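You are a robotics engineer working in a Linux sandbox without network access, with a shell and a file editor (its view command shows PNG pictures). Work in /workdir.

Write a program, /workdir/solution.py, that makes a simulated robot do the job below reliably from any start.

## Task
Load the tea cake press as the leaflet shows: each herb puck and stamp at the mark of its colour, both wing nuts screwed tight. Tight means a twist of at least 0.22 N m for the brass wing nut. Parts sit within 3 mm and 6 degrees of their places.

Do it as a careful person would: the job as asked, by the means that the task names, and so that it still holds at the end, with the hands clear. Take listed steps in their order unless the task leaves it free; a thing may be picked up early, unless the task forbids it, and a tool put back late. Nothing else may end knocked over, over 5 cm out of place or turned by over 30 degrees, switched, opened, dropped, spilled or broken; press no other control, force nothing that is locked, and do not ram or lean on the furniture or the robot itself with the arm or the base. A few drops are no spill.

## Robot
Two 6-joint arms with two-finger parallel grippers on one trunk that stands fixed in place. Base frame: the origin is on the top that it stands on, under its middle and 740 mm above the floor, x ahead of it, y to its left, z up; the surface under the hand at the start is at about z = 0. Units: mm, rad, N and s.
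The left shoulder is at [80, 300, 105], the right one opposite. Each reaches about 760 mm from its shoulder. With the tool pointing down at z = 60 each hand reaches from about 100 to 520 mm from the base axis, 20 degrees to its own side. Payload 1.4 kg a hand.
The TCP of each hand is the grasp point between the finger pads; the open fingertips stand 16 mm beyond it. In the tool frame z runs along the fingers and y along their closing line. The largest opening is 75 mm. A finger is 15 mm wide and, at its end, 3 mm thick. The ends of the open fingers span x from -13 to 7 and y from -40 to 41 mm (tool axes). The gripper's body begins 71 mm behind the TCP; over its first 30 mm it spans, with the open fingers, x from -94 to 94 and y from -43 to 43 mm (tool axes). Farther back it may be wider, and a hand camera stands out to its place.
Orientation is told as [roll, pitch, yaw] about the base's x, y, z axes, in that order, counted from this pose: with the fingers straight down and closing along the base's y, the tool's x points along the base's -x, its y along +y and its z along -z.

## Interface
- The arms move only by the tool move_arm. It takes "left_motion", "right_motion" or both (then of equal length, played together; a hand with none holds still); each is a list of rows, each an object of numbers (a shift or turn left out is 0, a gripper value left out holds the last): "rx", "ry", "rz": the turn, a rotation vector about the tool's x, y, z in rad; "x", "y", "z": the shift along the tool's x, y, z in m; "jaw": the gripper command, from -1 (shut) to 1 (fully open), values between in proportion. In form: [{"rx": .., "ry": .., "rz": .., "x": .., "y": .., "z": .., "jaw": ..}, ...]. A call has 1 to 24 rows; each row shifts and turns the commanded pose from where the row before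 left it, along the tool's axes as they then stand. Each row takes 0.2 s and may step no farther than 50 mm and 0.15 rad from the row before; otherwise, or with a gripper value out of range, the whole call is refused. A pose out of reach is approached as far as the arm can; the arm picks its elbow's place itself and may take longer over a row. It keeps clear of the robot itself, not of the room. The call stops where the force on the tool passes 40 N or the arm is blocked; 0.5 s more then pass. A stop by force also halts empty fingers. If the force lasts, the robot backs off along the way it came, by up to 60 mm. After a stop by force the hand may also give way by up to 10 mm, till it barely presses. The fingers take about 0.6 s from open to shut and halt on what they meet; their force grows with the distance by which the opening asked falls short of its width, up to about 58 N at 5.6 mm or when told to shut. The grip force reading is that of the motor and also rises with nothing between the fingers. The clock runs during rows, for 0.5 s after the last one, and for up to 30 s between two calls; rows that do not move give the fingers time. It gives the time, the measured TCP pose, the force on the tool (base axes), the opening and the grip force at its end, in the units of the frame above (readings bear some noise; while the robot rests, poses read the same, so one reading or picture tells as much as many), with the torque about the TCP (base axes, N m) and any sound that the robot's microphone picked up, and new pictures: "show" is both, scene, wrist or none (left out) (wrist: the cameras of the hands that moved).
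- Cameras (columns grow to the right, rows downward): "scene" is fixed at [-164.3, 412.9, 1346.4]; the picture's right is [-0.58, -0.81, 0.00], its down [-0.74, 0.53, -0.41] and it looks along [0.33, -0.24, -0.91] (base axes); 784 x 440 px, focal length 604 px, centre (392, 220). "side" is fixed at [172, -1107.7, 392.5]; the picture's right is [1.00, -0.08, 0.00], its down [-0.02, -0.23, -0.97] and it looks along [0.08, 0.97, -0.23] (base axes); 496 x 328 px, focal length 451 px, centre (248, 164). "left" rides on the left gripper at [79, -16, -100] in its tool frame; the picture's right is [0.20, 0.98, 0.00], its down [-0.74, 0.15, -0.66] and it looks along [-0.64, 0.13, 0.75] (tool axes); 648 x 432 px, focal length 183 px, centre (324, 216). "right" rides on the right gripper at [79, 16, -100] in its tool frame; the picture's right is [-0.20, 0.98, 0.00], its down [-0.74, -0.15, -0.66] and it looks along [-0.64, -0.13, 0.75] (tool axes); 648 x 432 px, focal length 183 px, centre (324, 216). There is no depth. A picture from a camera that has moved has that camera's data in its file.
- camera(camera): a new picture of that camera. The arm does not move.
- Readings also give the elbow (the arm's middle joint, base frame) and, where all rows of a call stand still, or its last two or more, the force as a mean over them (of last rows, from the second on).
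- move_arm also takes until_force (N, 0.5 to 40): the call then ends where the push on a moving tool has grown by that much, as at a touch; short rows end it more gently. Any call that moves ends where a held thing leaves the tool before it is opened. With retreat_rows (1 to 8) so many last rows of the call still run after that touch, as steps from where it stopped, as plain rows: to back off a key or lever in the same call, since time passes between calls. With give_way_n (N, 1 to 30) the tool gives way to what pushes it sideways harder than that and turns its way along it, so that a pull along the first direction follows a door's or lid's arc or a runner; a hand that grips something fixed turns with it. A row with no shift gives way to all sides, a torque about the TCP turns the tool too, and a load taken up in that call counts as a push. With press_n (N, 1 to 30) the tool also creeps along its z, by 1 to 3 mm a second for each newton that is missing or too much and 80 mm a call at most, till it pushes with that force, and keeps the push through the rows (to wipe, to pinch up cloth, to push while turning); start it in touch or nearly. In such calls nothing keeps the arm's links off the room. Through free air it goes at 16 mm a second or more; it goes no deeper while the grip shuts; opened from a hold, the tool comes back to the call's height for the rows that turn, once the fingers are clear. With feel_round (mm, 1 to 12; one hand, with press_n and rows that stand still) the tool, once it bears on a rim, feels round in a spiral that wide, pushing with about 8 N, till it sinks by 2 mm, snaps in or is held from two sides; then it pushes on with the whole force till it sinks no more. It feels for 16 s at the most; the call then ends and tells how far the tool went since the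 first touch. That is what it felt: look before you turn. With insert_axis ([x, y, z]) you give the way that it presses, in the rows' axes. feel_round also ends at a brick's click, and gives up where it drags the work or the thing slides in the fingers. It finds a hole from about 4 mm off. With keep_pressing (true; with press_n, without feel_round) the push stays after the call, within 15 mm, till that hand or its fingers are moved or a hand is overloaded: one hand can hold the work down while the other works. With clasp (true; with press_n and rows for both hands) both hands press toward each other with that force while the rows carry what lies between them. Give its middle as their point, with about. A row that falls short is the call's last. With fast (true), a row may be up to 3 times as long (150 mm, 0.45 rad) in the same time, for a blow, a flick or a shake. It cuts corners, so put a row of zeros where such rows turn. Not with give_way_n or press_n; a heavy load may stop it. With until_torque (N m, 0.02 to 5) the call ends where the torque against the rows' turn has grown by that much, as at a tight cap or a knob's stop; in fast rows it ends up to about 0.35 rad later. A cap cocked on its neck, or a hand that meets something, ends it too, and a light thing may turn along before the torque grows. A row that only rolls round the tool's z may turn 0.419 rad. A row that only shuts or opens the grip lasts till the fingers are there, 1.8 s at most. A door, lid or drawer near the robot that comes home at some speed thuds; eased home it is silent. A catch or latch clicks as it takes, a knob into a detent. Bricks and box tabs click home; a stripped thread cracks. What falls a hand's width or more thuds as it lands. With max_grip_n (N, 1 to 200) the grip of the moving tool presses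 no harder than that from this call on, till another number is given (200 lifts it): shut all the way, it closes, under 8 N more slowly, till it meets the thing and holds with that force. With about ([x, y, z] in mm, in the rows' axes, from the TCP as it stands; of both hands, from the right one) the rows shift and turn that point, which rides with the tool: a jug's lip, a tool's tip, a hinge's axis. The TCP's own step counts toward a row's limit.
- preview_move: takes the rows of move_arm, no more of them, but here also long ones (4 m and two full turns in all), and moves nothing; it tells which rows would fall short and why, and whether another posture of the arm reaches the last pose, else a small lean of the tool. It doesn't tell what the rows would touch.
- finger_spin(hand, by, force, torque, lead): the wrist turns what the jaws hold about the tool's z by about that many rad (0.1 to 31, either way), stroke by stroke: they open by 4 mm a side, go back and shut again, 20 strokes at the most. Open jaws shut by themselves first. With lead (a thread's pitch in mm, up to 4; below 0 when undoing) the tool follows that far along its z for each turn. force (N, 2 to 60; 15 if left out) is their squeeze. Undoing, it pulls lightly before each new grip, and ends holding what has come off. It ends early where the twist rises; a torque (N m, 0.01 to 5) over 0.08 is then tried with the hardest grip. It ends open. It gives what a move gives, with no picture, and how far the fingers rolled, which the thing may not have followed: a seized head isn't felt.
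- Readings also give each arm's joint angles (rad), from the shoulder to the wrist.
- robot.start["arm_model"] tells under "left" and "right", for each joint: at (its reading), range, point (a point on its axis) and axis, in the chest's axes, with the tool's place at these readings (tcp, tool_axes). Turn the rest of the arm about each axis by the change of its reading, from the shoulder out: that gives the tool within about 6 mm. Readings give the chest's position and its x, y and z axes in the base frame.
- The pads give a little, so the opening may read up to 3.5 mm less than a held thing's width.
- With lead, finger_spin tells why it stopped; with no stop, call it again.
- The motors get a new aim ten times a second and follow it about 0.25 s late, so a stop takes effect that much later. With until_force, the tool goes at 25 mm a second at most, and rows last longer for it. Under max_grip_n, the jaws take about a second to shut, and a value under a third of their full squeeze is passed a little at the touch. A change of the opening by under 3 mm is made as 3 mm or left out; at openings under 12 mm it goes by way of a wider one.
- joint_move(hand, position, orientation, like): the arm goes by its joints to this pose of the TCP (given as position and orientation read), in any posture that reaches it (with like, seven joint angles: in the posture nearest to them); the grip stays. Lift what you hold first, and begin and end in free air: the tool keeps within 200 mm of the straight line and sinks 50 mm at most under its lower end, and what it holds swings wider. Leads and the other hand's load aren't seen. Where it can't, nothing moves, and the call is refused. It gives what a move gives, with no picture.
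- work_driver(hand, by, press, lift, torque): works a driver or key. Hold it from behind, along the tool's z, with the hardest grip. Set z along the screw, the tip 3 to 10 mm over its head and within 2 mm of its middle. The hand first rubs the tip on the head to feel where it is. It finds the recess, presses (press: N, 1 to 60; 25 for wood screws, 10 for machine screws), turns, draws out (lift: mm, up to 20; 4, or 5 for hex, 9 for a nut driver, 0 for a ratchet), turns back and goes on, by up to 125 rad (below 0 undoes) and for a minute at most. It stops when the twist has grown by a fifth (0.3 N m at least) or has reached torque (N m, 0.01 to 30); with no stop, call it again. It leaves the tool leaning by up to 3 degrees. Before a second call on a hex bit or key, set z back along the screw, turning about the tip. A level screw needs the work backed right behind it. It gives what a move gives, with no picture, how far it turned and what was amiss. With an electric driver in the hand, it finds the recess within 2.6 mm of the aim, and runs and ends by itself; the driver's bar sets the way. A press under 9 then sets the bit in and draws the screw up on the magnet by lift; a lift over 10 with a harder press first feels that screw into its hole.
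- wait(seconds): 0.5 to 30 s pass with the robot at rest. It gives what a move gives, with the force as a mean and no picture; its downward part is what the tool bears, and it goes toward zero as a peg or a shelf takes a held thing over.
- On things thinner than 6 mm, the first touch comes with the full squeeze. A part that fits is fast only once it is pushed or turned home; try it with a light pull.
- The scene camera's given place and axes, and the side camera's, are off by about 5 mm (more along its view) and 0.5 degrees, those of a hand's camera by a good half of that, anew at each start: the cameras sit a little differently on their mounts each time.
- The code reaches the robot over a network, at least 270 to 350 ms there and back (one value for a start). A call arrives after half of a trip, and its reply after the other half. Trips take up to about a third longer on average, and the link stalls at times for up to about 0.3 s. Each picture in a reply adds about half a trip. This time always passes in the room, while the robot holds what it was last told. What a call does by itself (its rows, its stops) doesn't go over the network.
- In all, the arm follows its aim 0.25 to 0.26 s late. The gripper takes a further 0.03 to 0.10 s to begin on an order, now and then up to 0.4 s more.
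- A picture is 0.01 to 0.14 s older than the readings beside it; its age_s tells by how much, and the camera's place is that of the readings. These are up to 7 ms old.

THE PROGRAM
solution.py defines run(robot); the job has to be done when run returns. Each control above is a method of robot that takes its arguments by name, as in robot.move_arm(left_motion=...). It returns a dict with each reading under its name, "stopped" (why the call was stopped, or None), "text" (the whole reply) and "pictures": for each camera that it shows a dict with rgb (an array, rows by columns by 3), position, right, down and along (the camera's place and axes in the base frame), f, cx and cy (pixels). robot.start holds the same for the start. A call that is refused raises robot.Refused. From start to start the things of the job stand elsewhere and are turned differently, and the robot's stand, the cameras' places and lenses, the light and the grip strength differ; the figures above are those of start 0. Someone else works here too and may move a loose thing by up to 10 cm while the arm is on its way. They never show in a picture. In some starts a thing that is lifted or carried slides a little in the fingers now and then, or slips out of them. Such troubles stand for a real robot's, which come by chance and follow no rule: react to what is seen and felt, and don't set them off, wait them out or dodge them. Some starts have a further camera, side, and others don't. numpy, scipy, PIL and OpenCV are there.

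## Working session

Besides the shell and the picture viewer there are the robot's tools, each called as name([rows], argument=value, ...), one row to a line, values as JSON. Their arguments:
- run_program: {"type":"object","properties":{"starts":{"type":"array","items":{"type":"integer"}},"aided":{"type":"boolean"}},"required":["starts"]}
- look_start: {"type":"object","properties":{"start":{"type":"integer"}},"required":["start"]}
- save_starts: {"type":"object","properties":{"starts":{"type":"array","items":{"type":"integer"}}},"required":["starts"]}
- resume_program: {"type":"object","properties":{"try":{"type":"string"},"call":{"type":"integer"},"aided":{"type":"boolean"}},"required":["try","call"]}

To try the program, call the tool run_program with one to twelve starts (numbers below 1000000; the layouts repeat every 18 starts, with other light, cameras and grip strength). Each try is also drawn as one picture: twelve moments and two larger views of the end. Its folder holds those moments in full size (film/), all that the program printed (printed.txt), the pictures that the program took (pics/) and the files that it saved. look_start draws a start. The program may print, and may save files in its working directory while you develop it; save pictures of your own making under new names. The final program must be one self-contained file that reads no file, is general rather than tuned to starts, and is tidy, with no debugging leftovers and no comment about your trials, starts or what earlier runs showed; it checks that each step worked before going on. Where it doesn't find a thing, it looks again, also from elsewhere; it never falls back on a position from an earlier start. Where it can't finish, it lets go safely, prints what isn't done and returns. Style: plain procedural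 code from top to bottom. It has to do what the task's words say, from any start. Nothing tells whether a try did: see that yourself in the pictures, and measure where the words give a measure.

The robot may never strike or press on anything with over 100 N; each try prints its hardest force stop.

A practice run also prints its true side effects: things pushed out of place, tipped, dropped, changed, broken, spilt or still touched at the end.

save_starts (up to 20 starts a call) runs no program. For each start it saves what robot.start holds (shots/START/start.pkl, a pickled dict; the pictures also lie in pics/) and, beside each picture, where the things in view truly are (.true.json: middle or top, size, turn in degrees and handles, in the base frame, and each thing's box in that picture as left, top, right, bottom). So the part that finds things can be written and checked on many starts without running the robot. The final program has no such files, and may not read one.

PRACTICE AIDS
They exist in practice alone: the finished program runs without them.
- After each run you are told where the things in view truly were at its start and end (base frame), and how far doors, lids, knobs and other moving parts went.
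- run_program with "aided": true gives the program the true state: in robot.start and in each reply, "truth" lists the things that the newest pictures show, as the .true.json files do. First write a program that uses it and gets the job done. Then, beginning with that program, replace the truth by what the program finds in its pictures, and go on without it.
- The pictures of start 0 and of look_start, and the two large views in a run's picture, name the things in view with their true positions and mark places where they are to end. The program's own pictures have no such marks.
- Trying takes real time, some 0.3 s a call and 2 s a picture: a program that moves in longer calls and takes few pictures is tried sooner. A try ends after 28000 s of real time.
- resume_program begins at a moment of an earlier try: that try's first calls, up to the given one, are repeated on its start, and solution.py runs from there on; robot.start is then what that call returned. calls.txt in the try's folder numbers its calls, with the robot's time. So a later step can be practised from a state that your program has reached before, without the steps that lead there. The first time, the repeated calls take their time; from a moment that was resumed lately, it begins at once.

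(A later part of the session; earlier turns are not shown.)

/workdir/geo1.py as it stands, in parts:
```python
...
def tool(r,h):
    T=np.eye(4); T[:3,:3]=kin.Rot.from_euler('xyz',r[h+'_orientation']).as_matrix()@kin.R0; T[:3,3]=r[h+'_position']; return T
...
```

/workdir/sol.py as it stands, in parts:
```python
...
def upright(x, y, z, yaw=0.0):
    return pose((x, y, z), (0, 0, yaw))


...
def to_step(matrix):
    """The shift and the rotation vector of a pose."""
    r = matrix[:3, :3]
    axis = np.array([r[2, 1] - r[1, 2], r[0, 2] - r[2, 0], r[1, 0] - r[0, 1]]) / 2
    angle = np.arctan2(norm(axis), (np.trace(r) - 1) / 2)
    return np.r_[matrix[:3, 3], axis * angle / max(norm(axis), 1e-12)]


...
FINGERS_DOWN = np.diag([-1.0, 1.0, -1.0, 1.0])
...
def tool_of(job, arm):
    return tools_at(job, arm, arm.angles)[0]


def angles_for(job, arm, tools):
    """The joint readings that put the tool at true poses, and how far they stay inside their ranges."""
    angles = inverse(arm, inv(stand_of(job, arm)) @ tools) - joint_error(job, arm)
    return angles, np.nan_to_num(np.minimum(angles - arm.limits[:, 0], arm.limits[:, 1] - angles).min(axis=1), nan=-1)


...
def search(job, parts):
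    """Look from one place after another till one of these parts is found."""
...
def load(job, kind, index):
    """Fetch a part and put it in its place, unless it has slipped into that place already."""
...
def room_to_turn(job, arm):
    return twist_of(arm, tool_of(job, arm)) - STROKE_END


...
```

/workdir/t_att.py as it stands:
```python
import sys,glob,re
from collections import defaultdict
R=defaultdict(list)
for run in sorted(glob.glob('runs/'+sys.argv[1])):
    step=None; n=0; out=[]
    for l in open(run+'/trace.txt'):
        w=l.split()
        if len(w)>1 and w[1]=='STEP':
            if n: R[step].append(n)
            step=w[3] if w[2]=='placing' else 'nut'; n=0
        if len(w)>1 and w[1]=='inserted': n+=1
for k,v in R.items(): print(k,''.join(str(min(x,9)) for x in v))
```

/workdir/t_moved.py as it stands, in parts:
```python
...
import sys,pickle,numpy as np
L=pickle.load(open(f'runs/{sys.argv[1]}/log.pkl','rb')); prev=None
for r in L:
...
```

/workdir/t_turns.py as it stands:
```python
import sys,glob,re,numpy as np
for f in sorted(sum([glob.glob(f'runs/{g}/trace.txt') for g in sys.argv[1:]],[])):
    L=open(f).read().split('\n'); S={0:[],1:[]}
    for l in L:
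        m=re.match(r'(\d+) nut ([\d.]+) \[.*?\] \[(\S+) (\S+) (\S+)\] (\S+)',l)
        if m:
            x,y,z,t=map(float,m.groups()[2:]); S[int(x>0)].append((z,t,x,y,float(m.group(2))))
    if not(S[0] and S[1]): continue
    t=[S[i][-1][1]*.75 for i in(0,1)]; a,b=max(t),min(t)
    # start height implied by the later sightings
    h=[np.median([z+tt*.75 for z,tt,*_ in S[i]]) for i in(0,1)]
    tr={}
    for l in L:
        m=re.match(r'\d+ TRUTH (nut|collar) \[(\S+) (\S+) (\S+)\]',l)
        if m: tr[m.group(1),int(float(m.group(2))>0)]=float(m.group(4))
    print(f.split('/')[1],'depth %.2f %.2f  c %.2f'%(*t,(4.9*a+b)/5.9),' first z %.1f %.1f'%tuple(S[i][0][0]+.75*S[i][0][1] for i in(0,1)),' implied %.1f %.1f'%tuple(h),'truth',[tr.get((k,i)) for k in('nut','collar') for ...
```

run_program(starts=[137,132,134,142,143,135])

```text
start 137: the program ran to its end; ended at 1005 s after 548 calls; force stops 0; side effects: none; picture: runs/033_start137/film.png
truly, at the start (base frame, mm): press bed middle [171.0, 103.0, 59.0], turned 179.0 degrees; mould ring middle [208.0, 464.0, 25.0], turned -101.0 degrees; hawthorn puck middle [247.0, 287.0, 16.0], turned -101.0 degrees; red stamp middle [286.0, -140.0, 27.0], turned -98.0 degrees; mould ring middle [202.0, 400.0, 25.0], turned 154.0 degrees; chrysanthemum puck middle [278.0, 450.0, 16.0], turned -101.0 degrees; yellow stamp middle [304.0, -202.0, 27.0], turned 108.0 degrees; mould ring middle [177.0, 300.0, 25.0], turned -101.0 degrees; mint puck middle [262.0, 369.0, 16.0], turned -101.0 degrees; green stamp middle [306.0, -44.0, 27.0], turned -18.0 degrees; press beam middle [323.0, 357.0, 15.0], turned -101.0 degrees; black collar middle [156.0, -145.0, 15.0], turned -50.0 degrees; black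 collar middle [245.0, -234.0, 15.0], turned -67.0 degrees; brass wing nut middle [202.0, -83.0, 20.0], turned -139.0 degrees; brass wing nut middle [144.0, -269.0, 14.0], turned 36.0 degrees; press leaflet middle [503.0, -133.0, 133.0], turned -91.0 degrees
truly, at the end (base frame, mm): press bed middle [171.0, 103.0, 59.0], turned 179.0 degrees; mould ring middle [118.0, 104.0, 35.0], turned -154.0 degrees; hawthorn puck middle [226.0, 102.0, 32.0], turned -90.0 degrees; red stamp middle [225.0, 102.0, 59.0], turned -37.0 degrees; mould ring middle [225.0, 102.0, 35.0], turned -26.0 degrees; chrysanthemum puck middle [172.0, 103.0, 32.0], turned 168.0 degrees; yellow stamp middle [171.0, 104.0, 59.0], turned -99.0 degrees; mould ring middle [171.0, 104.0, 35.0], turned 96.0 degrees; mint puck middle [118.0, 105.0, 32.0], turned -178.0 degrees; green stamp middle [118.0, 104.0, 59.0], turned 45.0 degrees; press beam middle [170.0, 103.0, 85.0], turned 178.0 degrees; black collar middle [273.0, 100.0, 99.0], turned -52.0 degrees; brass wing nut middle [273.0, 101.0, 118.0], turned -5.0 degrees; brass wing nut middle [69.0, 106.0, 117.0], turned 163.0 degrees; mould board middle [251.0, 371.0, 6.0], turned -101.0 degrees; stamp board middle [236.0, -133.0, 6.0], turned -98.0 degrees
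Mishap at 652 s: the right arm was stopped on its way (out of reach).
Mishap at 654 s: the right arm cannot reach there.
Mishap at 680 s: the right arm was stopped on its way (out of reach).
The press is loaded and both wing nuts are tight.
calls 548 pics 163 real 1233 s cpu 72 clock 1004.5

start 132: the program ran to its end; ended at 903 s after 391 calls; force stops 0; side effects: none; picture: runs/033_start132/film.png
truly, at the start (base frame, mm): press bed middle [271.0, 82.0, 59.0], turned -161.0 degrees; mould ring middle [181.0, 495.0, 25.0], turned -90.0 degrees; hawthorn puck middle [252.0, 329.0, 16.0], turned -90.0 degrees; red stamp middle [283.0, -155.0, 27.0], turned -87.0 degrees; mould ring middle [176.0, 431.0, 25.0], turned -113.0 degrees; chrysanthemum puck middle [252.0, 495.0, 16.0], turned -90.0 degrees; yellow stamp middle [305.0, -209.0, 27.0], turned 86.0 degrees; mould ring middle [181.0, 329.0, 25.0], turned -90.0 degrees; mint puck middle [252.0, 412.0, 16.0], turned -90.0 degrees; green stamp middle [262.0, -84.0, 27.0], turned 23.0 degrees; press beam middle [314.0, 412.0, 15.0], turned -90.0 degrees; black collar middle [191.0, -132.0, 15.0], turned -87.0 degrees; black collar middle [250.0, -274.0, 15.0], turned -18.0 degrees; brass wing nut middle [188.0, -69.0, 20.0], turned -177.0 degrees; brass wing nut middle [198.0, -249.0, 20.0], turned -177.0 degrees; mould board middle [241.0, 412.0, 6.0], turned -90.0 degrees
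truly, at the end (base frame, mm): press bed middle [271.0, 82.0, 59.0], turned -161.0 degrees; mould ring middle [220.0, 65.0, 35.0], turned -128.0 degrees; hawthorn puck middle [322.0, 100.0, 32.0], turned -78.0 degrees; red stamp middle [322.0, 100.0, 59.0], turned -137.0 degrees; mould ring middle [270.0, 82.0, 35.0], turned 88.0 degrees; chrysanthemum puck middle [270.0, 82.0, 32.0], turned 167.0 degrees; yellow stamp middle [270.0, 82.0, 59.0], turned -129.0 degrees; mould ring middle [322.0, 99.0, 35.0], turned 131.0 degrees; mint puck middle [221.0, 64.0, 32.0], turned -162.0 degrees; green stamp middle [221.0, 65.0, 59.0], turned 112.0 degrees; press beam middle [270.0, 82.0, 85.0], turned -161.0 degrees; black collar middle [367.0, 113.0, 99.0], turned 141.0 degrees; black collar middle [174.0, 49.0, 98.0], turned -25.0 degrees; brass wing nut middle [174.0, 50.0, 117.0], turned 3.0 degrees; brass wing nut middle [367.0, 114.0, 118.0], turned 16.0 degrees; mould board middle [241.0, 412.0, 6.0], turned -90.0 degrees
Mishap at 63 s: the ring is not where or how it was.
The press is loaded and both wing nuts are tight.
calls 391 pics 143 real 1143 s cpu 66 clock 902.8

start 134: the program ran to its end; ended at 1005 s after 439 calls; force stops 0; side effects: none; picture: runs/033_start134/film.png
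truly, at the start (base frame, mm): press bed middle [218.0, 80.0, 59.0], turned -25.0 degrees; mould ring middle [181.0, 445.0, 25.0], turned -90.0 degrees; hawthorn puck middle [246.0, 297.0, 16.0], turned 17.0 degrees; red stamp middle [271.0, -236.0, 27.0], turned -73.0 degrees; mould ring middle [179.0, 340.0, 25.0], turned -1.0 degrees; chrysanthemum puck middle [259.0, 429.0, 16.0], turned -37.0 degrees; yellow stamp middle [299.0, -317.0, 27.0], turned -86.0 degrees; mould ring middle [172.0, 255.0, 25.0], turned -56.0 degrees; mint puck middle [252.0, 362.0, 16.0], turned -90.0 degrees; green stamp middle [265.0, -142.0, 27.0], turned 82.0 degrees; press beam middle [314.0, 362.0, 15.0], turned -90.0 degrees; black collar middle [169.0, -218.0, 15.0], turned -9.0 degrees; black collar middle [278.0, -356.0, 15.0], turned 4.0 degrees; brass wing nut middle [176.0, -133.0, 20.0], turned 167.0 degrees; brass wing nut middle [207.0, -307.0, 20.0], turned -130.0 degrees; stamp board middle [243.0, -240.0, 6.0], turned -86.0 degrees
truly, at the end (base frame, mm): press bed middle [218.0, 80.0, 59.0], turned -25.0 degrees; mould ring middle [218.0, 80.0, 35.0], turned 156.0 degrees; hawthorn puck middle [169.0, 102.0, 32.0], turned -35.0 degrees; red stamp middle [170.0, 102.0, 59.0], turned -123.0 degrees; mould ring middle [169.0, 103.0, 35.0], turned -109.0 degrees; chrysanthemum puck middle [218.0, 79.0, 32.0], turned -131.0 degrees; yellow stamp middle [218.0, 80.0, 59.0], turned -41.0 degrees; mould ring middle [266.0, 57.0, 35.0], turned -90.0 degrees; mint puck middle [266.0, 58.0, 32.0], turned -130.0 degrees; green stamp middle [266.0, 57.0, 58.0], turned 127.0 degrees; press beam middle [217.0, 80.0, 85.0], turned 155.0 degrees; black collar middle [126.0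, 123.0, 99.0], turned 71.0 degrees; black collar middle [310.0, 37.0, 98.0], turned 124.0 degrees; brass wing nut middle [125.0, 123.0, 118.0], turned -29.0 degrees; brass wing nut middle [310.0, 36.0, 117.0], turned -163.0 degrees; mould board middle [241.0, 362.0, 6.0], turned -90.0 degrees
The press is loaded and both wing nuts are tight.
calls 439 pics 152 real 1194 s cpu 62 clock 1004.4

start 142: the program ran to its end; ended at 945 s after 424 calls; force stops 0; side effects: none; picture: runs/033_start142/film.png
truly, at the start (base frame, mm): press bed middle [215.0, 135.0, 59.0], turned 142.0 degrees; mould ring middle [178.0, 521.0, 25.0], turned -24.0 degrees; hawthorn puck middle [262.0, 337.0, 16.0], turned -86.0 degrees; red stamp middle [246.0, -219.0, 27.0], turned 93.0 degrees; mould ring middle [186.0, 415.0, 25.0], turned -86.0 degrees; chrysanthemum puck middle [251.0, 503.0, 16.0], turned -86.0 degrees; yellow stamp middle [315.0, -271.0, 27.0], turned -179.0 degrees; mould ring middle [192.0, 332.0, 25.0], turned -86.0 degrees; mint puck middle [263.0, 447.0, 16.0], turned -28.0 degrees; green stamp middle [291.0, -88.0, 27.0], turned -90.0 degrees; press beam middle [319.0, 424.0, 15.0], turned -86.0 degrees; black collar middle [214.0, -129.0, 15.0], turned 171.0 degrees; black collar middle [160.0, -224.0, 15.0], turned -33.0 degrees; brass wing nut middle [174.0, -74.0, 20.0], turned 55.0 degrees; brass wing nut middle [207.0, -287.0, 20.0], turned -20.0 degrees; press leaflet middle [525.0, -104.0, 133.0], turned -76.0 degrees
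truly, at the end (base frame, mm): press bed middle [215.0, 135.0, 59.0], turned 142.0 degrees; mould ring middle [215.0, 135.0, 35.0], turned 101.0 degrees; hawthorn puck middle [256.0, 102.0, 32.0], turned -140.0 degrees; red stamp middle [257.0, 102.0, 59.0], turned -129.0 degrees; mould ring middle [173.0, 168.0, 35.0], turned -163.0 degrees; chrysanthemum puck middle [214.0, 136.0, 32.0], turned 178.0 degrees; yellow stamp middle [215.0, 135.0, 59.0], turned -126.0 degrees; mould ring middle [257.0, 102.0, 35.0], turned 92.0 degrees; mint puck middle [172.0, 168.0, 32.0], turned -113.0 degrees; green stamp middle [173.0, 168.0, 58.0], turned 175.0 degrees; press beam middle [213.0, 135.0, 84.0], turned 142.0 degrees; black collar middle [134.0, 198.0, 98.0], turned -169.0 degrees; black collar middle [295.0, 72.0, 99.0], turned 16.0 degrees; brass wing nut middle [134.0, 198.0, 117.0], turned -21.0 degrees; brass wing nut middle [295.0, 72.0, 118.0], turned 57.0 degrees; mould board middle [246.0, 419.0, 6.0], turned -86.0 degrees
Mishap at 65 s: the ring is not where or how it was.
Mishap at 71 s: the ring is not where or how it was.
Mishap at 230 s: the stamp slipped out of the fingers.
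Mishap at 280 s: the stamp slipped out of the fingers.
The press is loaded and both wing nuts are tight.
calls 424 pics 151 real 1173 s cpu 64 clock 944.6

start 143: the program ran to its end; ended at 902 s after 404 calls; force stops 0; side effects: none; picture: runs/033_start143/film.png
truly, at the start (base frame, mm): press bed middle [228.0, 106.0, 59.0], turned -32.0 degrees; mould ring middle [279.0, 479.0, 25.0], turned -101.0 degrees; hawthorn puck middle [333.0, 327.0, 16.0], turned 177.0 degrees; red stamp middle [344.0, -265.0, 27.0], turned -107.0 degrees; mould ring middle [263.0, 398.0, 25.0], turned -101.0 degrees; chrysanthemum puck middle [339.0, 480.0, 16.0], turned -77.0 degrees; yellow stamp middle [291.0, -342.0, 27.0], turned 142.0 degrees; mould ring middle [259.0, 327.0, 25.0], turned -66.0 degrees; mint puck middle [333.0, 384.0, 16.0], turned -101.0 degrees; green stamp middle [358.0, -212.0, 27.0], turned -35.0 degrees; press beam middle [394.0, 372.0, 15.0], turned -101.0 degrees; black collar middle [281.0, -201.0, 15.0], turned 28.0 degrees; black collar middle [408.0, -308.0, 7.0], turned -31.0 degrees; brass wing nut middle [265.0, -142.0, 20.0], turned 159.0 degrees; brass wing nut middle [192.0, -333.0, 20.0], turned 46.0 degrees; stamp board middle [296.0, -250.0, 6.0], turned -107.0 degrees
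truly, at the end (base frame, mm): press bed middle [228.0, 106.0, 59.0], turned -32.0 degrees; mould ring middle [274.0, 78.0, 35.0], turned -159.0 degrees; hawthorn puck middle [183.0, 135.0, 32.0], turned 157.0 degrees; red stamp middle [182.0, 134.0, 59.0], turned 164.0 degrees; mould ring middle [228.0, 106.0, 35.0], turned 160.0 degrees; chrysanthemum puck middle [227.0, 105.0, 32.0], turned 180.0 degrees; yellow stamp middle [229.0, 106.0, 59.0], turned 111.0 degrees; mould ring middle [182.0, 135.0, 35.0], turned -122.0 degrees; mint puck middle [274.0, 77.0, 32.0], turned -146.0 degrees; green stamp middle [274.0, 78.0, 58.0], turned 113.0 degrees; press beam middle [229.0, 106.0, 85.0], turned 148.0 degrees; black collar middle [142.0, 160.0, 99.0], turned 11.0 degrees; black collar middle [316.0, 53.0, 98.0], turned 40.0 degrees; brass wing nut middle [142.0, 160.0, 118.0], turned 155.0 degrees; brass wing nut middle [315.0, 53.0, 117.0], turned -102.0 degrees; mould board middle [322.0, 386.0, 6.0], turned -101.0 degrees
Mishap at 30 s: the ring is not where or how it was.
Mishap at 642 s: the left arm cannot reach there.
The press is loaded and both wing nuts are tight.
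calls 404 pics 155 real 1137 s cpu 55 clock 901.9

start 135: the program ran to its end; ended at 872 s after 387 calls; force stops 0; side effects: none; picture: runs/033_start135/film.png
truly, at the start (base frame, mm): press bed middle [240.0, 153.0, 59.0], turned 170.0 degrees; mould ring middle [224.0, 546.0, 25.0], turned -86.0 degrees; hawthorn puck middle [306.0, 385.0, 16.0], turned -86.0 degrees; red stamp middle [359.0, -113.0, 27.0], turned 178.0 degrees; mould ring middle [230.0, 463.0, 25.0], turned -86.0 degrees; chrysanthemum puck middle [295.0, 551.0, 16.0], turned -86.0 degrees; yellow stamp middle [328.0, -206.0, 27.0], turned -15.0 degrees; mould ring middle [235.0, 381.0, 25.0], turned -86.0 degrees; mint puck middle [283.0, 497.0, 16.0], turned -78.0 degrees; green stamp middle [317.0, -29.0, 27.0], turned -143.0 degrees; press beam middle [363.0, 472.0, 15.0], turned -86.0 degrees; black collar middle [207.0, -92.0, 15.0], turned 111.0 degrees; black collar middle [302.0, -94.0, 15.0], turned 79.0 degrees; brass wing nut middle [206.0, -10.0, 20.0], turned 159.0 degrees; brass wing nut middle [263.0, -207.0, 20.0], turned -173.0 degrees; mould board middle [290.0, 467.0, 6.0], turned -86.0 degrees
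truly, at the end (base frame, mm): press bed middle [240.0, 153.0, 59.0], turned 170.0 degrees; mould ring middle [187.0, 161.0, 35.0], turned -153.0 degrees; hawthorn puck middle [294.0, 143.0, 32.0], turned -116.0 degrees; red stamp middle [293.0, 144.0, 59.0], turned -134.0 degrees; mould ring middle [240.0, 153.0, 35.0], turned 79.0 degrees; chrysanthemum puck middle [239.0, 152.0, 32.0], turned 180.0 degrees; yellow stamp middle [240.0, 153.0, 59.0], turned 136.0 degrees; mould ring middle [293.0, 143.0, 35.0], turned 122.0 degrees; mint puck middle [187.0, 161.0, 32.0], turned -170.0 degrees; green stamp middle [187.0, 161.0, 59.0], turned -153.0 degrees; press beam middle [239.0, 153.0, 85.0], turned 170.0 degrees; black collar middle [139.0, 171.0, 98.0], turned 39.0 degrees; black collar middle [340.0, 134.0, 99.0], turned 117.0 degrees; brass wing nut middle [139.0, 171.0, 117.0], turned 38.0 degrees; brass wing nut middle [340.0, 135.0, 118.0], turned -22.0 degrees; mould board middle [290.0, 467.0, 6.0], turned -86.0 degrees
The press is loaded and both wing nuts are tight.
calls 387 pics 142 real 1146 s cpu 50 clock 871.9
```

```bash
cd /workdir; python t_att.py '033*'; python t_turns.py '033*'; awk '/STEP tightening nut 2 to 0.25/{f=1} f' runs/033_start135/trace.txt | grep -v "landmark" | cut -c1-170 | head -90
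```

```text
ring 111111111111111111
puck 111111111111111111
stamp 111111111111111111
beam 111311
collar 111111311111
nut 111111111111
033_start132 depth 8.93 9.51  c 9.41  first z 115.5 114.5  implied 115.8 115.5 truth [None, None, None, None] tight
033_start134 depth 8.99 9.52  c 9.43  first z 115.8 114.1  implied 116.0 114.8 truth [None, None, None, None] tight
033_start135 depth 8.99 9.53  c 9.44  first z 116.0 114.8  implied 114.7 115.0 truth [None, None, None, None] tight
033_start137 depth 8.96 9.52  c 9.43  first z 115.1 115.1  implied 114.7 114.0 truth [None, None, None, None] tight
033_start142 depth 9.28 9.74  c 9.66  first z 115.1 114.4  implied 115.3 114.4 truth [None, None, None, None] tight
033_start143 depth 8.98 9.60  c 9.49  first z 115.3 115.0  implied 115.3 115.9 truth [None, None, None, None] tight
340 STEP tightening nut 2 to 0.25 N m 789.50
341 > move_arm left 1  [134.3 153.4 131.4] F [-0.6 -0.8 0.9] Mz 0.04 gap 59.50 0.10 
342 > move_arm left 1 {'max_grip_n': 58} [134.7 154.1 131.2] F [0.9 -1.1 1.8] Mz -0.01 gap 18.60 50.80 
343 > move_arm left 24 {'until_torque': 0.21} [132.6 154.9 131.8] F [1.9 1.3 -0.1] Mz 0.01 gap 18.30 50.80 
344 > move_arm left 11 {'until_torque': 0.21} [133.4 155.4 130.9] F [1.2 1.4 -0.2] Mz -0.01 gap 18.60 50.90 stopped in row 10 (left hand): the torque grew by the amount a
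345 > move_arm left 1  [133.0 155.3 130.9] F [0.7 1.4 0.3] Mz 0.23 gap 18.60 51.10 
345 M 0.23 12.67
346 > move_arm left 1  [132.9 155.5 130.7] F [-0.3 2.1 0.9] Mz 0.33 gap 18.60 51.10 
346 M 0.33 12.68
347 > move_arm left 1  [133.4 155.4 130.7] F [-0.2 -1.2 1.0] Mz 0.04 gap 60.10 0.00 
348 > move_arm left 10 {'fast': True} [132.8 153.4 129.7] F [-0.1 0.5 -0.5] Mz 0.02 gap 60.10 0.00 
348 nut 0.60 [-0.1 -0.5 1.0 | -0.0 0.0 1.5] [101.8 -0.2 105.8] 12.68 9.51
348 STEP tightening nut 1 to 0.45 N m 811.20
349 > move_arm left 12  [338.5 126.6 153.7] F [0.3 0.1 0.4] Mz 0.01 gap 60.10 0.00 
349 nut 0.61 [0.1 -0.4 0.1 | -0.0 -0.0 -0.4] [-102.4 1.1 106.0] 11.73 8.80
350 > move_arm left 4  [337.6 124.6 130.0] F [1.7 -1.6 0.0] Mz 0.00 gap 60.10 0.00 
350 nut 0.59 [0.2 -0.1 -0.1 | -0.0 -0.0 0.2] [-102.6 1.1 105.9] 11.73 8.80
351 > move_arm left 1  [337.3 123.4 131.0] F [0.7 -0.6 -2.2] Mz 0.04 gap 60.10 0.10 
352 > move_arm left 1 {'max_grip_n': 58} [336.9 123.6 131.6] F [0.9 -0.8 0.2] Mz 0.02 gap 18.60 50.40 
353 > move_arm left 24 {'until_torque': 0.21} [336.7 123.7 131.6] F [-1.4 2.1 0.6] Mz -0.13 gap 18.60 51.10 stopped in row 3 (left hand): the torque grew by the amount as
354 > move_arm left 1  [336.7 124.5 131.3] F [0.5 -2.0 1.6] Mz 0.16 gap 18.60 51.00 
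354 M 0.16 11.77
355 > move_arm left 1  [336.4 124.3 131.2] F [-3.2 1.8 -0.8] Mz 0.31 gap 18.60 50.90 
355 M 0.31 11.79
356 > move_arm left 1  [335.9 124.0 131.5] F [0.5 -1.5 -0.4] Mz 0.23 gap 18.60 50.70 
356 M 0.23 11.80
357 > move_arm left 1  [336.5 124.9 131.4] F [-4.3 2.2 0.3] Mz 0.36 gap 18.60 51.10 
357 M 0.36 11.82
358 > move_arm left 1  [336.0 124.4 131.4] F [-2.0 1.9 0.9] Mz 0.33 gap 18.60 51.40 
358 M 0.33 11.84
359 > move_arm left 1  [335.3 124.3 131.4] F [-2.3 1.9 -0.2] Mz 0.32 gap 18.60 51.40 
359 M 0.32 11.86
360 > move_arm left 1  [335.4 124.5 131.5] F [-2.2 0.4 0.2] Mz 0.37 gap 18.60 50.50 
360 M 0.37 11.88
361 > move_arm left 1  [335.5 124.7 131.4] F [-2.8 -0.2 0.8] Mz 0.42 gap 18.60 50.90 
361 M 0.42 11.90
362 > move_arm left 1  [335.3 124.7 131.5] F [-2.9 2.8 1.0] Mz 0.44 gap 18.60 51.00 
362 M 0.44 11.91
363 > move_arm left 1  [335.3 124.8 131.5] F [-3.0 1.8 0.9] Mz 0.43 gap 18.60 51.10 
363 M 0.43 11.93
364 > move_arm left 1  [335.3 125.3 131.8] F [0.5 -0.4 0.9] Mz 0.43 gap 18.60 51.00 
364 M 0.43 11.95
365 > move_arm left 1  [335.3 125.3 131.9] F [3.5 -2.5 3.9] Mz 0.61 gap 18.90 51.60 
365 M 0.61 11.97
366 > move_arm left 1  [335.8 126.3 131.2] F [1.0 -1.4 1.1] Mz 0.00 gap 59.50 0.00 
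367 > move_arm left 2 {'fast': True} [335.7 124.8 131.2] F [-1.6 0.3 -0.3] Mz -0.05 gap 59.50 0.10 
367 nut 0.45 [-0.9 0.5 0.4 | -0.1 -0.0 3.2] [-101.9 0.4 106.1] 11.97 8.98
367 STEP tightening nut 2 to 0.45 N m 836.30
368 > move_arm left 14  [133.9 153.0 152.1] F [1.0 1.8 -1.7] Mz -0.05 gap 59.50 0.10 
368 nut 0.60 [1.3 0.5 0.5 | 0.0 0.1 1.6] [102.3 1.0 106.3] 12.68 9.51
369 > move_arm left 6  [131.8 152.9 130.9] F [-0.3 -1.2 1.2] Mz -0.02 gap 59.50 0.10 
369 nut 0.57 [-0.1 -0.2 -0.4 | 0.0 0.0 1.2] [102.4 0.8 105.9] 12.68 9.51
370 > move_arm left 1  [132.7 152.1 130.7] F [0.4 0.5 -0.4] Mz -0.06 gap 59.50 0.10 
371 > move_arm left 1 {'max_grip_n': 58} [133.2 152.8 130.5] F [0.4 -0.1 -0.6] Mz 0.02 gap 18.60 51.30 
372 > move_arm left 24 {'until_torque': 0.21} [132.7 152.8 130.5] F [-0.3 2.4 0.6] Mz -0.13 gap 18.60 51.00 stopped in row 2 (left hand): the torque grew by the amount as
373 > move_arm left 1  [132.7 152.5 130.5] F [0.2 2.1 0.2] Mz 0.32 gap 18.60 51.20 
373 M 0.32 12.70
374 > move_arm left 1  [133.0 152.7 130.7] F [-1.1 0.0 -0.1] Mz 0.61 gap 18.90 51.00 
374 M 0.61 12.71
375 > move_arm left 1  [132.8 152.8 131.3] F [-0.7 -0.7 1.2] Mz 0.04 gap 59.50 0.10 
376 > move_arm left 2 {'fast': True} [133.0 152.8 130.4] F [-1.0 0.1 0.8] Mz -0.03 gap 59.50 0.10 
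376 nut 0.62 [-0.6 0.0 -0.1 | 0.0 0.0 3.4] [101.9 0.4 105.8] 12.71 9.53
376 STEP tightening nut 1 to 0.45 N m 851.30
377 > move_arm left 12  [337.5 130.0 151.0] F [0.2 0.6 0.8] Mz -0.02 gap 59.50 0.10 
377 nut 0.58 [-0.3 0.4 0.2 | -0.1 -0.1 0.2] [-101.6 -0.0 106.3] 11.97 8.98
378 > move_arm left 5  [336.7 124.5 131.9] F [2.5 -2.1 1.6] Mz -0.01 gap 59.50 0.10 
378 nut 0.47 [0.0 -0.2 -0.3 | -0.0 -0.0 -0.2] [-101.7 0.1 106.0] 11.97 8.98
379 > move_arm left 1  [336.4 124.9 131.5] F [1.6 -2.1 1.0] Mz -0.01 gap 59.50 0.10 
380 > move_arm left 1 {'max_grip_n': 58} [336.9 125.9 131.4] F [0.5 -2.1 0.6] Mz -0.01 gap 18.60 51.40 
381 > move_arm left 19 {'until_torque': 0.21} [336.5 125.3 131.4] F [-0.5 0.9 -0.1] Mz -0.19 gap 18.60 51.70 stopped in row 2 (left hand): the torque grew by the amount a
382 > move_arm left 1  [336.2 124.6 131.6] F [3.4 1.4 1.9] Mz 0.25 gap 18.60 51.00 
382 M 0.25 11.98
383 > move_arm left 1  [336.2 124.7 131.7] F [2.7 -2.7 2.0] Mz 0.59 gap 18.60 50.60 
383 M 0.59 11.99
384 > move_arm left 1  [335.9 125.5 131.3] F [0.9 -0.8 1.0] Mz 0.05 gap 59.80 0.00 
385 > move_arm left 2 {'fast': True} [336.5 125.6 131.6] F [-3.5 1.8 -2.6] Mz -0.05 gap 59.80 0.00 
385 nut 0.48 [0.7 0.0 -0.3 | -0.0 -0.0 2.2] [-102.3 0.3 105.6] 11.99 8.99
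386 > move_arm left 2  [335.3 127.7 174.8] F [-2.4 0.8 -1.4] Mz -0.01 gap 59.80 0.00 
387 > move_arm left 18  [183.1 480.3 171.8] F [2.1 1.8 2.0] Mz 0.03 gap 59.80 0.10 
```

```bash
cd /workdir && grep -n "MISHAP\|STEP" runs/033_start137/trace.txt | tail -14; awk '/STEP screwing on nut 2/{f=1} f' runs/033_start137/trace.txt | grep -v "landmark\| part " | cut -c1-210 | head -40; grep -c preview runs/033_start137/calls.txt; grep -B8 -A3 "MISHAP the left arm cannot" runs/033_start143/trace.txt | grep -v landmark | cut -c1-200
```

```text
335:102 STEP placing stamp 2 224.80
381:117 STEP placing stamp 3 260.30
419:132 STEP placing beam 1 299.60
494:155 STEP placing collar 1 346.80
562:175 STEP placing collar 2 387.20
619:198 STEP screwing on nut 1 443.20
742:275 STEP screwing on nut 2 626.30
755:284 MISHAP the right arm was stopped on its way (out of reach)
759:316 MISHAP the right arm cannot reach there
763:347 MISHAP the right arm was stopped on its way (out of reach)
917:500 STEP tightening nut 2 to 0.25 N m 921.60
935:512 STEP tightening nut 1 to 0.45 N m 945.40
963:526 STEP tightening nut 2 to 0.45 N m 967.60
981:535 STEP tightening nut 1 to 0.45 N m 982.20
275 STEP screwing on nut 2 626.30
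276 > move_arm left 17  [193.6 457.2 172.8] F [0.6 0.9 0.4] Mz -0.02 gap 59.80 0.20 
277 > move_arm right 23  [185.1 -63.9 174.4] F [-1.5 -0.4 0.0] Mz 0.04 gap 74.80 0.10 
278 > move_arm left 4  [201.8 438.3 172.5] F [1.2 1.2 0.6] Mz 0.04 gap 74.80 0.10 
279 > move_arm right 8  [197.6 -191.2 171.9] F [0.4 0.0 1.5] Mz 0.02 gap 74.80 0.00 
279 candidate nut None 0.56 1.00 1.00 [142.0 -263.2 -0.6] True True 0.98
279 plans inf
283 relay [218.0 -60.0 8.0] 5.67
284 > move_arm right 24  [142.3 -267.8 162.9] F [-0.1 1.4 -1.7] Mz -0.08 gap 39.40 0.20  right hand out of reach, approached as far as the arm can: row 14 (row 14: the arm would meet the robot's body; short by 
284 MISHAP the right arm was stopped on its way (out of reach)
285 > move_arm right 2  [178.4 -252.7 172.5] F [-1.4 1.3 -2.1] Mz -0.03 gap 39.40 0.00 
285 plans inf
316 relay [218.0 -60.0 8.0] 9.30
316 MISHAP the right arm cannot reach there
316 plans inf
346 relay [218.0 -60.0 8.0] 9.61
347 > move_arm right 21  [135.1 -268.9 145.7] F [-0.5 1.4 0.8] Mz -0.01 gap 39.40 0.10  right hand out of reach, approached as far as the arm can: row 8 (row 8: the arm would meet the robot's body; short by 10.
347 MISHAP the right arm was stopped on its way (out of reach)
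348 > move_arm right 2  [176.6 -247.2 171.7] F [0.1 0.8 -2.3] Mz -0.02 gap 39.40 0.00 
348 plans inf
406 relay [218.0 -60.0 8.0] 14.80
407 > move_arm right 16  [147.9 -270.7 66.0] F [1.2 -0.1 0.1] Mz 0.01 gap 29.60 0.10 
408 > move_arm right 2  [146.5 -270.3 43.7] F [-0.5 -0.4 1.4] Mz 0.01 gap 29.60 0.10 
409 > move_arm right 2  [147.0 -270.5 28.6] F [1.8 -0.8 6.4] Mz -0.06 gap 29.50 0.00 
410 > move_arm right 1  [147.0 -270.5 28.4] F [5.1 -0.3 9.4] Mz -0.08 gap 29.50 0.00 
411 > move_arm right 1 {'max_grip_n': 58} [145.8 -268.5 28.5] F [1.1 -0.4 4.4] Mz -0.03 gap 19.80 57.80 
411 gripped nut 19.80 [2.2 1.7 -0.5 | -0.4 0.8 -0.1]
412 > move_arm right 2  [147.9 -268.3 44.0] F [-0.2 -0.3 -1.8] Mz -0.01 gap 19.80 58.30 
413 > move_arm right 22  [225.4 -68.9 50.2] F [-2.4 -2.0 -0.8] Mz -0.03 gap 19.80 58.10 
413 held nut 0.28 1.00 0.72 [1.6 -0.1 -0.2 | 0.1 0.6 0.6]
413 slid nut 0.64 [0.1 -0.2 1.0 | 0.2 6.5 17.6]
414 > move_arm right 4 {'until_force': 12} [219.1 -64.0 38.7] F [4.0 0.4 4.8] Mz 0.08 gap 19.80 58.00 
415 > move_arm right 1  [219.0 -64.3 38.9] F [-0.4 -0.9 0.1] Mz -0.01 gap 32.80 0.10 
416 > move_arm right 2  [217.9 -64.7 66.5] F [-0.1 -0.7 -1.4] Mz 0.00 gap 32.80 0.00 
417 > move_arm right 19  [190.8 -471.7 173.1] F [-0.5 -0.1 -0.9] Mz -0.03 gap 32.80 0.10 
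418 > move_arm left 24  [219.8 -64.1 76.9] F [-0.7 -0.9 1.0] Mz -0.05 gap 39.30 0.00 
419 > move_arm left 2  [218.8 -68.5 55.0] F [-1.6 0.8 -0.7] Mz 0.00 gap 39.30 0.00 
420 > move_arm left 2  [217.1 -67.8 29.3] F [0.6 -3.4 -0.2] Mz 0.02 gap 39.30 0.00 
421 > move_arm left 1  [216.6 -68.4 29.8] F [-0.8 2.6 0.4] Mz -0.02 gap 39.30 0.20 
422 > move_arm left 1 {'max_grip_n': 58} [216.8 -68.4 29.9] F [0.1 0.9 0.0] Mz -0.02 gap 18.60 57.90 
146
282 held nut 0.60 0.79 0.67 [-0.9 -0.0 -0.0 | -0.2 -0.0 -1.1]
282 ERR [-0.6 0.5 16.2 | 0.1 0.2 -0.7]
283 > move_arm left 3 {'until_force': 12} [319.9 56.8 133.7] F [-0.2 -1.4 5.9] Mz 0.01 gap 18.60 53.00 
283 held nut 0.53 0.76 0.66 [-1.0 -0.0 0.0 | -0.1 -0.2 -0.9]
283 ERR [0.6 -1.0 8.5 | -0.4 0.0 0.2]
283 inserted 1.13 -0.01 [0.0 0.0 0.0]
284 > move_arm left 1  [320.4 57.3 133.5] F [0.9 -1.9 7.4] Mz -0.02 gap 18.60 53.40 
284 MISHAP the left arm cannot reach there
285 > move_arm left 1  [320.1 57.2 133.9] F [1.0 -0.1 -0.2] Mz 0.02 gap 30.60 0.10 
286 > move_arm left 2  [321.9 57.0 168.0] F [-2.3 3.5 -2.8] Mz -0.05 gap 30.60 0.00 
287 > move_arm left 24  [301.9 81.8 172.5] F [-2.2 2.9 -0.9] Mz -0.07 gap 59.70 0.10 
```

```bash
cd /workdir && grep -E "^(27[5-9]|28[0-9]|29[0-9]) " runs/033_start143/trace.txt | grep -v "landmark" | cut -c1-200; python - <<'P'
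import pickle,sol
from sol import *
L=pickle.load(open('runs/033_start137/log.pkl','rb'))
for r in L:
    if r['call'][0] in (280,281,282,283,284,286,287,300,315,316,346,347): print(r['call'][:2], [l for l in r['text'].split('\n') if 'row' in l or 'reach' in l][:2][0][:400])
P
```

```text
275 > move_arm left 3  [198.2 -4.8 75.6] F [-0.2 0.1 0.4] Mz 0.01 gap 40.30 0.10 
275 part nut None 0.52 1.00 1.00 [-0.2 -0.2 0.1 | -0.2 0.2 1.3]
276 > move_arm left 2  [197.4 -3.8 49.0] F [-0.9 2.1 -0.2] Mz -0.02 gap 40.30 0.00 
276 part nut None 0.53 1.00 1.00 [0.1 0.0 0.8 | -0.0 0.3 0.2]
277 > move_arm left 2  [194.7 -4.5 25.6] F [0.5 -0.8 1.0] Mz 0.00 gap 40.30 0.00 
278 > move_arm left 1 {'max_grip_n': 58} [194.6 -4.6 24.8] F [-0.8 1.9 -0.2] Mz -0.02 gap 18.60 52.90 
278 gripped nut 18.60 [0.9 -0.7 1.3 | 0.3 0.4 0.1]
279 > move_arm left 2  [195.9 -4.7 42.8] F [-0.4 -0.7 -2.5] Mz 0.02 gap 18.60 53.60 
280 > move_arm left 24  [315.1 57.0 171.6] F [3.0 -4.0 1.8] Mz 0.01 gap 18.60 53.20 
281 > move_arm left 3  [317.8 57.3 150.2] F [0.1 -1.7 1.8] Mz -0.03 gap 18.60 52.90 
281 held nut 0.54 0.83 0.66 [-1.0 -0.1 0.1 | 0.1 -0.2 -0.8]
281 ERR [3.6 -2.0 25.3 | -0.8 -0.8 0.1]
282 > move_arm left 2  [322.2 56.6 141.2] F [1.8 -2.1 0.7] Mz 0.01 gap 18.60 53.30 
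282 held nut 0.60 0.79 0.67 [-0.9 -0.0 -0.0 | -0.2 -0.0 -1.1]
282 ERR [-0.6 0.5 16.2 | 0.1 0.2 -0.7]
283 > move_arm left 3 {'until_force': 12} [319.9 56.8 133.7] F [-0.2 -1.4 5.9] Mz 0.01 gap 18.60 53.00 
283 held nut 0.53 0.76 0.66 [-1.0 -0.0 0.0 | -0.1 -0.2 -0.9]
283 ERR [0.6 -1.0 8.5 | -0.4 0.0 0.2]
283 inserted 1.13 -0.01 [0.0 0.0 0.0]
284 > move_arm left 1  [320.4 57.3 133.5] F [0.9 -1.9 7.4] Mz -0.02 gap 18.60 53.40 
284 MISHAP the left arm cannot reach there
285 > move_arm left 1  [320.1 57.2 133.9] F [1.0 -0.1 -0.2] Mz 0.02 gap 30.60 0.10 
286 > move_arm left 2  [321.9 57.0 168.0] F [-2.3 3.5 -2.8] Mz -0.05 gap 30.60 0.00 
287 > move_arm left 24  [301.9 81.8 172.5] F [-2.2 2.9 -0.9] Mz -0.07 gap 59.70 0.10 
288 > move_arm left 9  [317.8 60.0 157.5] F [2.4 -1.6 1.8] Mz -0.01 gap 59.70 0.10 
288 nut 0.66 [0.3 0.5 0.7 | 0.1 0.1 -0.0] [101.3 0.3 115.0] 0.00 0.00
289 > move_arm left 4  [316.0 57.7 134.0] F [2.8 -1.4 0.7] Mz 0.00 gap 59.70 0.10 
289 nut 0.59 [0.1 -0.2 0.0 | 0.2 0.0 -0.6] [101.1 0.4 115.0] 0.00 0.00
290 > move_arm left 1  [316.0 56.8 135.5] F [-2.5 2.5 -2.4] Mz 0.02 gap 59.70 0.00 
291 > move_arm left 1 {'max_grip_n': 25} [315.8 57.3 134.9] F [1.6 -2.2 1.9] Mz 0.00 gap 19.00 21.00 
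292 > move_arm left 1  [315.7 57.3 134.6] F [1.7 -2.1 3.9] Mz -0.01 gap 19.00 21.30 
293 > move_arm left 10 {'until_torque': 0.15, 'fast': True} [320.6 58.8 134.2] F [-1.1 0.6 2.4] Mz 0.05 gap 19.00 20.60 
294 > move_arm left 1  [319.9 57.8 134.1] F [0.7 0.3 0.9] Mz 0.01 gap 59.90 0.00 
295 > move_arm left 10 {'fast': True} [316.2 56.5 133.7] F [-0.6 0.8 -0.7] Mz 0.00 gap 59.90 0.10 
295 nut 0.62 [-0.4 0.1 0.6 | -0.1 -0.0 1.6] [101.0 0.1 115.0] 0.85 0.63
296 > move_arm left 1  [316.9 56.9 133.0] F [-1.0 2.2 -1.8] Mz -0.04 gap 59.90 0.10 
297 > move_arm left 1 {'max_grip_n': 25} [317.0 57.0 133.3] F [2.5 -2.9 2.1] Mz -0.02 gap 19.00 20.30 
298 > move_arm left 1  [316.9 57.0 132.9] F [2.4 -1.2 5.9] Mz -0.03 gap 19.00 20.60 
299 > move_arm left 12 {'until_torque': 0.15, 'fast': True} [321.2 59.0 132.1] F [0.9 -2.1 3.0] Mz 0.03 gap 18.80 25.70 
(280, 'preview_move') right hand would fall short: row 5, 6, 7, 8, 9, 10, 11, 12, 13 (row 5: the arm would meet the robot's body; short by 19.0 mm and 0.0 rad; no clear posture reaches the last pose from here)
(281, 'preview_move') right hand would fall short: row 6, 7, 8, 9, 10, 11, 12, 13, 14 (row 6: the arm would meet the robot's body; short by 24.0 mm and 0.035 rad; no clear posture reaches the last pose from here)
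(282, 'preview_move') right hand would fall short: row 6, 7, 8, 9, 10, 11, 12, 13, 14 (row 6: the arm would meet the robot's body; short by 15.0 mm and 0.0 rad; no clear posture reaches the last pose from here)
(283, 'preview_move') right hand would fall short: row 5, 6, 7, 8, 9, 10, 11, 12, 13, 14 (row 5: joint 4 at its end (1 is at the shoulder); short by 19.0 mm and 0.227 rad; no clear posture reaches the last pose from here)
(284, 'move_arm') right hand out of reach, approached as far as the arm can: row 14 (row 14: the arm would meet the robot's body; short by 5.0 mm and 0.035 rad)
(286, 'preview_move') right hand would fall short: row 5, 6, 7, 8, 9, 10, 11, 12 (row 5: the arm would meet the robot's body; short by 22.0 mm and 0.0 rad; no clear posture reaches the last pose from here; it does with the tool turned by [-0.349, 0.401, 0.0] rad about the base axes)
(287, 'preview_move') right hand would fall short: row 5, 6, 7, 8, 9, 10, 11 (row 5: the arm would meet the robot's body; short by 30.0 mm and 0.0 rad; no clear posture reaches the last pose from here; it does with the tool turned by [-0.14, 0.227, 0.0] rad about the base axes)
(300, 'preview_move') right hand would fall short: row 7, 8, 9, 10, 11, 12 (row 7: the arm would meet the robot's body; short by 30.0 mm and 0.0 rad; no clear posture reaches the last pose from here; it does with the tool turned by [-0.105, 0.506, 0.0] rad about the base axes)
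(315, 'preview_move') right hand would fall short: row 7, 8, 9, 10, 11, 12 (row 7: the arm would meet the robot's body; short by 26.0 mm and 0.0 rad; no clear posture reaches the last pose from here; it does with the tool turned by [-0.436, 0.297, 0.0] rad about the base axes)
(316, 'preview_move') right hand would fall short: row 3, 4, 5, 6, 7, 8, 9, 10, 11 (row 3: joint 4 at its end (1 is at the shoulder); short by 22.0 mm and 0.209 rad; no clear posture reaches the last pose from here; it does with the tool turned by [0.035, 0.489, 0.192] rad about the base axes)
(346, 'preview_move') right hand would fall short: row 4, 5, 6, 7, 8, 9, 10, 11, 12 (row 4: joint 4 at its end (1 is at the shoulder); short by 19.0 mm and 0.209 rad; no clear posture reaches the last pose from here)
(347, 'move_arm') right hand out of reach, approached as far as the arm can: row 8 (row 8: the arm would meet the robot's body; short by 10.0 mm and 0.07 rad)
```

```bash
cd /workdir && python - <<'P'
import pickle,sol,glob,re
from sol import *
from collections import Counter
for f in sorted(glob.glob('runs/033*/log.pkl')):
    L=pickle.load(open(f,'rb')); C=Counter()
    for r in L:
        if r['call'][1]=='preview_move':
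            t=[l for l in r['text'].split('\n') if 'hand' in l][0]
            n=len([v for k,v in r['call'][2].items()][0])
            m=re.search(r'short: row ([\d, ]+) \(row (\d+): (.*?); short by ([\d.]+) mm and ([\d.]+) rad(.*)',t)
            if m and 'body' not in t: print(f[5:17],r['call'][0],n,m.groups()[0],m.groups()[2][:10],m.groups()[3:5],m.group(6)[:50])
            C['body' if 'body' in t else 'short' if m else t[:60]]+=1
    print(f,C)
L=pickle.load(open('runs/033_start143/log.pkl','rb')); by={r['call'][0]:r for r in L}
job=pickle.loads(by[285]['job']); job.reply=by[284]; arm=job.arms[0]; nut=job.seated['nut',1]
print(arm.angles,arm.limits,arm.margin,room_to_turn(job,arm))
axis = upright(*nut.place[:3, 3]); tool=tool_of(job,arm); print(to_step(inv(FINGERS_DOWN)@tool), tool[:3,2])
T=np.array([axis @ upright(0, 0, 0, -each) @ inv(axis) @ tool for each in np.linspace(0,.7,6)])
print(np.c_[angles_for(job,arm,T)].round(3))
P
```

```text
Traceback (most recent call last):
  File "<stdin>", line 8, in <module>
IndexError: list index out of range
```

```bash
cd /workdir && cat > t_prev.py <<'P'
import pickle,sol,glob,re,sys
from sol import *
from collections import Counter
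for f in sorted(glob.glob(f'runs/{sys.argv[1]}/log.pkl')):
    L=pickle.load(open(f,'rb')); C=Counter()
    for r in L:
        if r['call'][1]=='preview_move':
            t=r['text'].replace('\n',' ')
            n=len([v for k,v in r['call'][2].items()][0])
            m=re.search(r'short: row ([\d, ]+) \(row (\d+): (.*?); short by ([\d.]+) mm and ([\d.]+) rad(.*)',t)
            if m and 'body' not in t: print(f[5:17],r['call'][0],n,m.groups()[0],m.groups()[2][:10],m.groups()[3:5],m.group(6)[:50])
            C['body' if 'body' in t else 'short' if m else t[:60]]+=1
    print(f,C)
P
python t_prev.py '033*'; python - <<'P'
import pickle,sol,glob,re
from sol import *
L=pickle.load(open('runs/033_start143/log.pkl','rb')); by={r['call'][0]:r for r in L}
job=pickle.loads(by[285]['job']); job.reply=by[284]; arm=job.arms[0]; nut=job.seated['nut',1]
print(arm.angles,arm.limits,arm.margin,room_to_turn(job,arm))
axis = upright(*nut.place[:3, 3]); tool=tool_of(job,arm); print(to_step(inv(FINGERS_DOWN)@tool), tool[:3,2])
T=np.array([axis @ upright(0, 0, 0, -each) @ inv(axis) @ tool for each in np.linspace(0,.7,6)])
print(np.c_[angles_for(job,arm,T)].round(3))
P
```

```text
runs/033_start132/log.pkl Counter({'every row is in reach': 12, 'body': 5})
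033_start134 102 13 3, 4, 5, 6, 7, 8, 9, 10, 11, 12, 13 the arm wo ('36.0', '0.087') ; no clear posture reaches the last pose from here
033_start134 157 14 3, 4, 5, 6, 7, 8, 9, 10, 11, 12, 13, 14 the arm wo ('30.0', '0.297') ; no clear posture reaches the last pose from here
033_start134 164 16 5, 6, 7, 8, 9, 10, 11, 12, 13, 14, 15, 16 the arm wo ('5.0', '0.017') ; no clear posture reaches the last pose from here
033_start134 192 16 5, 6, 7, 8, 9, 10, 11, 12, 13, 14, 15, 16 the arm wo ('103.0', '0.14') ; no clear posture reaches the last pose from here
033_start134 205 16 5, 6, 7, 8, 9, 10, 11, 12, 13, 14, 15, 16 the arm wo ('37.0', '0.087') ; no clear posture reaches the last pose from here
033_start134 295 14 4, 5, 6, 7, 8, 9, 10, 11, 12, 13, 14 the arm wo ('36.0', '0.175') ; no clear posture reaches the last pose from here
033_start134 301 16 5, 6, 7, 8, 9, 10, 11, 12, 13, 14, 15, 16 the arm wo ('27.0', '0.07') ; no clear posture reaches the last pose from here
runs/033_start134/log.pkl Counter({'every row is in reach': 20, 'body': 9, 'short': 7})
runs/033_start135/log.pkl Counter({'every row is in reach': 13})
033_start137 108 13 3, 4, 5, 6, 7, 8, 9, 10, 11, 12, 13 the arm wo ('32.0', '0.262') ; no clear posture reaches the last pose from here
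033_start137 283 14 5, 6, 7, 8, 9, 10, 11, 12, 13, 14 joint 4 at ('19.0', '0.227') ; no clear posture reaches the last pose from here
033_start137 316 11 3, 4, 5, 6, 7, 8, 9, 10, 11 joint 4 at ('22.0', '0.209') ; no clear posture reaches the last pose from here
033_start137 346 12 4, 5, 6, 7, 8, 9, 10, 11, 12 joint 4 at ('19.0', '0.209') ; no clear posture reaches the last pose from here
runs/033_start137/log.pkl Counter({'body': 123, 'every row is in reach': 19, 'short': 4})
033_start142 204 13 4, 5, 6, 7, 8, 9, 10, 11, 12, 13 the arm wo ('59.0', '0.332') ; no clear posture reaches the last pose from here
033_start142 211 16 5, 6, 7, 8, 9, 10, 11, 12, 13, 14, 15, 16 the arm wo ('13.0', '0.052') ; no clear posture reaches the last pose from here
runs/033_start142/log.pkl Counter({'every row is in reach': 23, 'body': 2, 'short': 2})
033_start143 265 14 4, 5, 6, 7, 8, 9, 10, 11, 12, 13, 14 the arm wo ('40.0', '0.122') ; no clear posture reaches the last pose from here
033_start143 271 16 6, 7, 8, 9, 10, 11, 12, 13, 14, 15, 16 the arm wo ('71.0', '0.227') ; no clear posture reaches the last pose from here
runs/033_start143/log.pkl Counter({'every row is in reach': 11, 'short': 2})
[ 0.9276435   0.22909908  1.56410792  1.33100447  1.70369157 -1.90258498] [[-2.58309  3.01942]
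 [-1.53589  2.05949]
 [ 0.03491  3.05433]
 [-1.53589  1.53589]
 [ 0.03491  3.10669]
 [-2.05949  2.05949]] 0.015 -0.4672178712140127
[-3.18701042e+02  5.05660885e+01 -1.32556603e+02 -1.99118779e-01
  3.76701305e-02  2.79852050e+00] [ 0.13318524  0.04941457 -0.98985852]
[[ 0.928  0.229  1.564  1.331  1.704 -1.903  0.157]
 [ 0.917  0.189  1.614  1.301  1.696 -2.054  0.006]
 [ 0.903  0.152  1.659  1.275  1.686 -2.209 -0.149]
 [ 0.884  0.118  1.698  1.252  1.672 -2.368 -0.308]
 [ 0.861  0.09   1.731  1.232  1.655 -2.53  -0.471]
 [ 0.834  0.067  1.757  1.217  1.636 -2.696 -0.636]]
```

```bash
cd /workdir && python t_prev.py '02[3-9]*' | grep "joint\|beyond\|reach" | grep -v Counter | head -30; python - <<'P'
import pickle
L=pickle.load(open('runs/033_start143/log.pkl','rb')); by={r['call'][0]:r for r in L}
print(by[265]['text'])
L=pickle.load(open('runs/033_start137/log.pkl','rb')); by={r['call'][0]:r for r in L}
print(by[406]['text'],by[405]['text'])
P
```

```text
025_start65/ 188 10 3, 4, 5, 6, 7, 8, 9, 10 the arm wo ('100.0', '0.279') ; another posture of the arm reaches the last pose
026_start44/ 104 13 3, 4, 5, 6, 7, 8, 9, 10, 11, 12, 13 the arm wo ('44.0', '0.105') ; no clear posture reaches the last pose from here
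026_start44/ 212 16 5, 6, 7, 8, 9, 10, 11, 12, 13, 14, 15, 16 the arm wo ('117.0', '0.157') ; no clear posture reaches the last pose from here
026_start44/ 225 16 5, 6, 7, 8, 9, 10, 11, 12, 13, 14, 15, 16 the arm wo ('45.0', '0.052') ; no clear posture reaches the last pose from here
026_start65/ 117 13 4, 5, 6, 7, 8, 9, 10, 11, 12, 13 the arm wo ('43.0', '0.122') ; no clear posture reaches the last pose from here
026_start65/ 172 16 5, 6, 7, 8, 9, 10, 11, 12, 13, 14, 15, 16 the arm wo ('50.0', '0.07') ; no clear posture reaches the last pose from here
027_start101 111 13 3, 4, 5, 6, 7, 8, 9, 10, 11, 12, 13 the arm wo ('30.0', '0.244') ; no clear posture reaches the last pose from here
027_start101 316 14 6, 7, 8, 9, 10, 11, 12, 13, 14 joint 4 at ('24.0', '0.209') ; no clear posture reaches the last pose from here
027_start101 492 14 6, 7, 8, 9, 10, 11, 12, 13, 14 joint 4 at ('17.0', '0.14') ; no clear posture reaches the last pose from here
027_start101 571 11 3, 4, 5, 6, 7, 8, 9, 10, 11 joint 4 at ('18.0', '0.14') ; no clear posture reaches the last pose from here
027_start101 646 11 4, 5, 6, 7, 8, 9, 10, 11 joint 4 at ('20.0', '0.14') ; no clear posture reaches the last pose from here
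027_start101 723 10 3, 4, 5, 6, 7, 8, 9, 10 joint 4 at ('25.0', '0.14') ; no clear posture reaches the last pose from here
right hand would fall short: row 4, 5, 6, 7, 8, 9, 10, 11, 12, 13, 14 (row 4: the arm would meet the other arm; short by 40.0 mm and 0.122 rad; no clear posture reaches the last pose from here; it does with the tool turned by [0.122, -0.227, -0.017] rad about the base axes)
every row is in reach right hand would fall short: row 6, 7, 8, 9, 10, 11, 12 (row 6: the arm would meet the robot's body; short by 4.0 mm and 0.0 rad; no clear posture reaches the last pose from here; it does with the tool turned by [-0.489, -0.14, 0.122] rad about the base axes)
```

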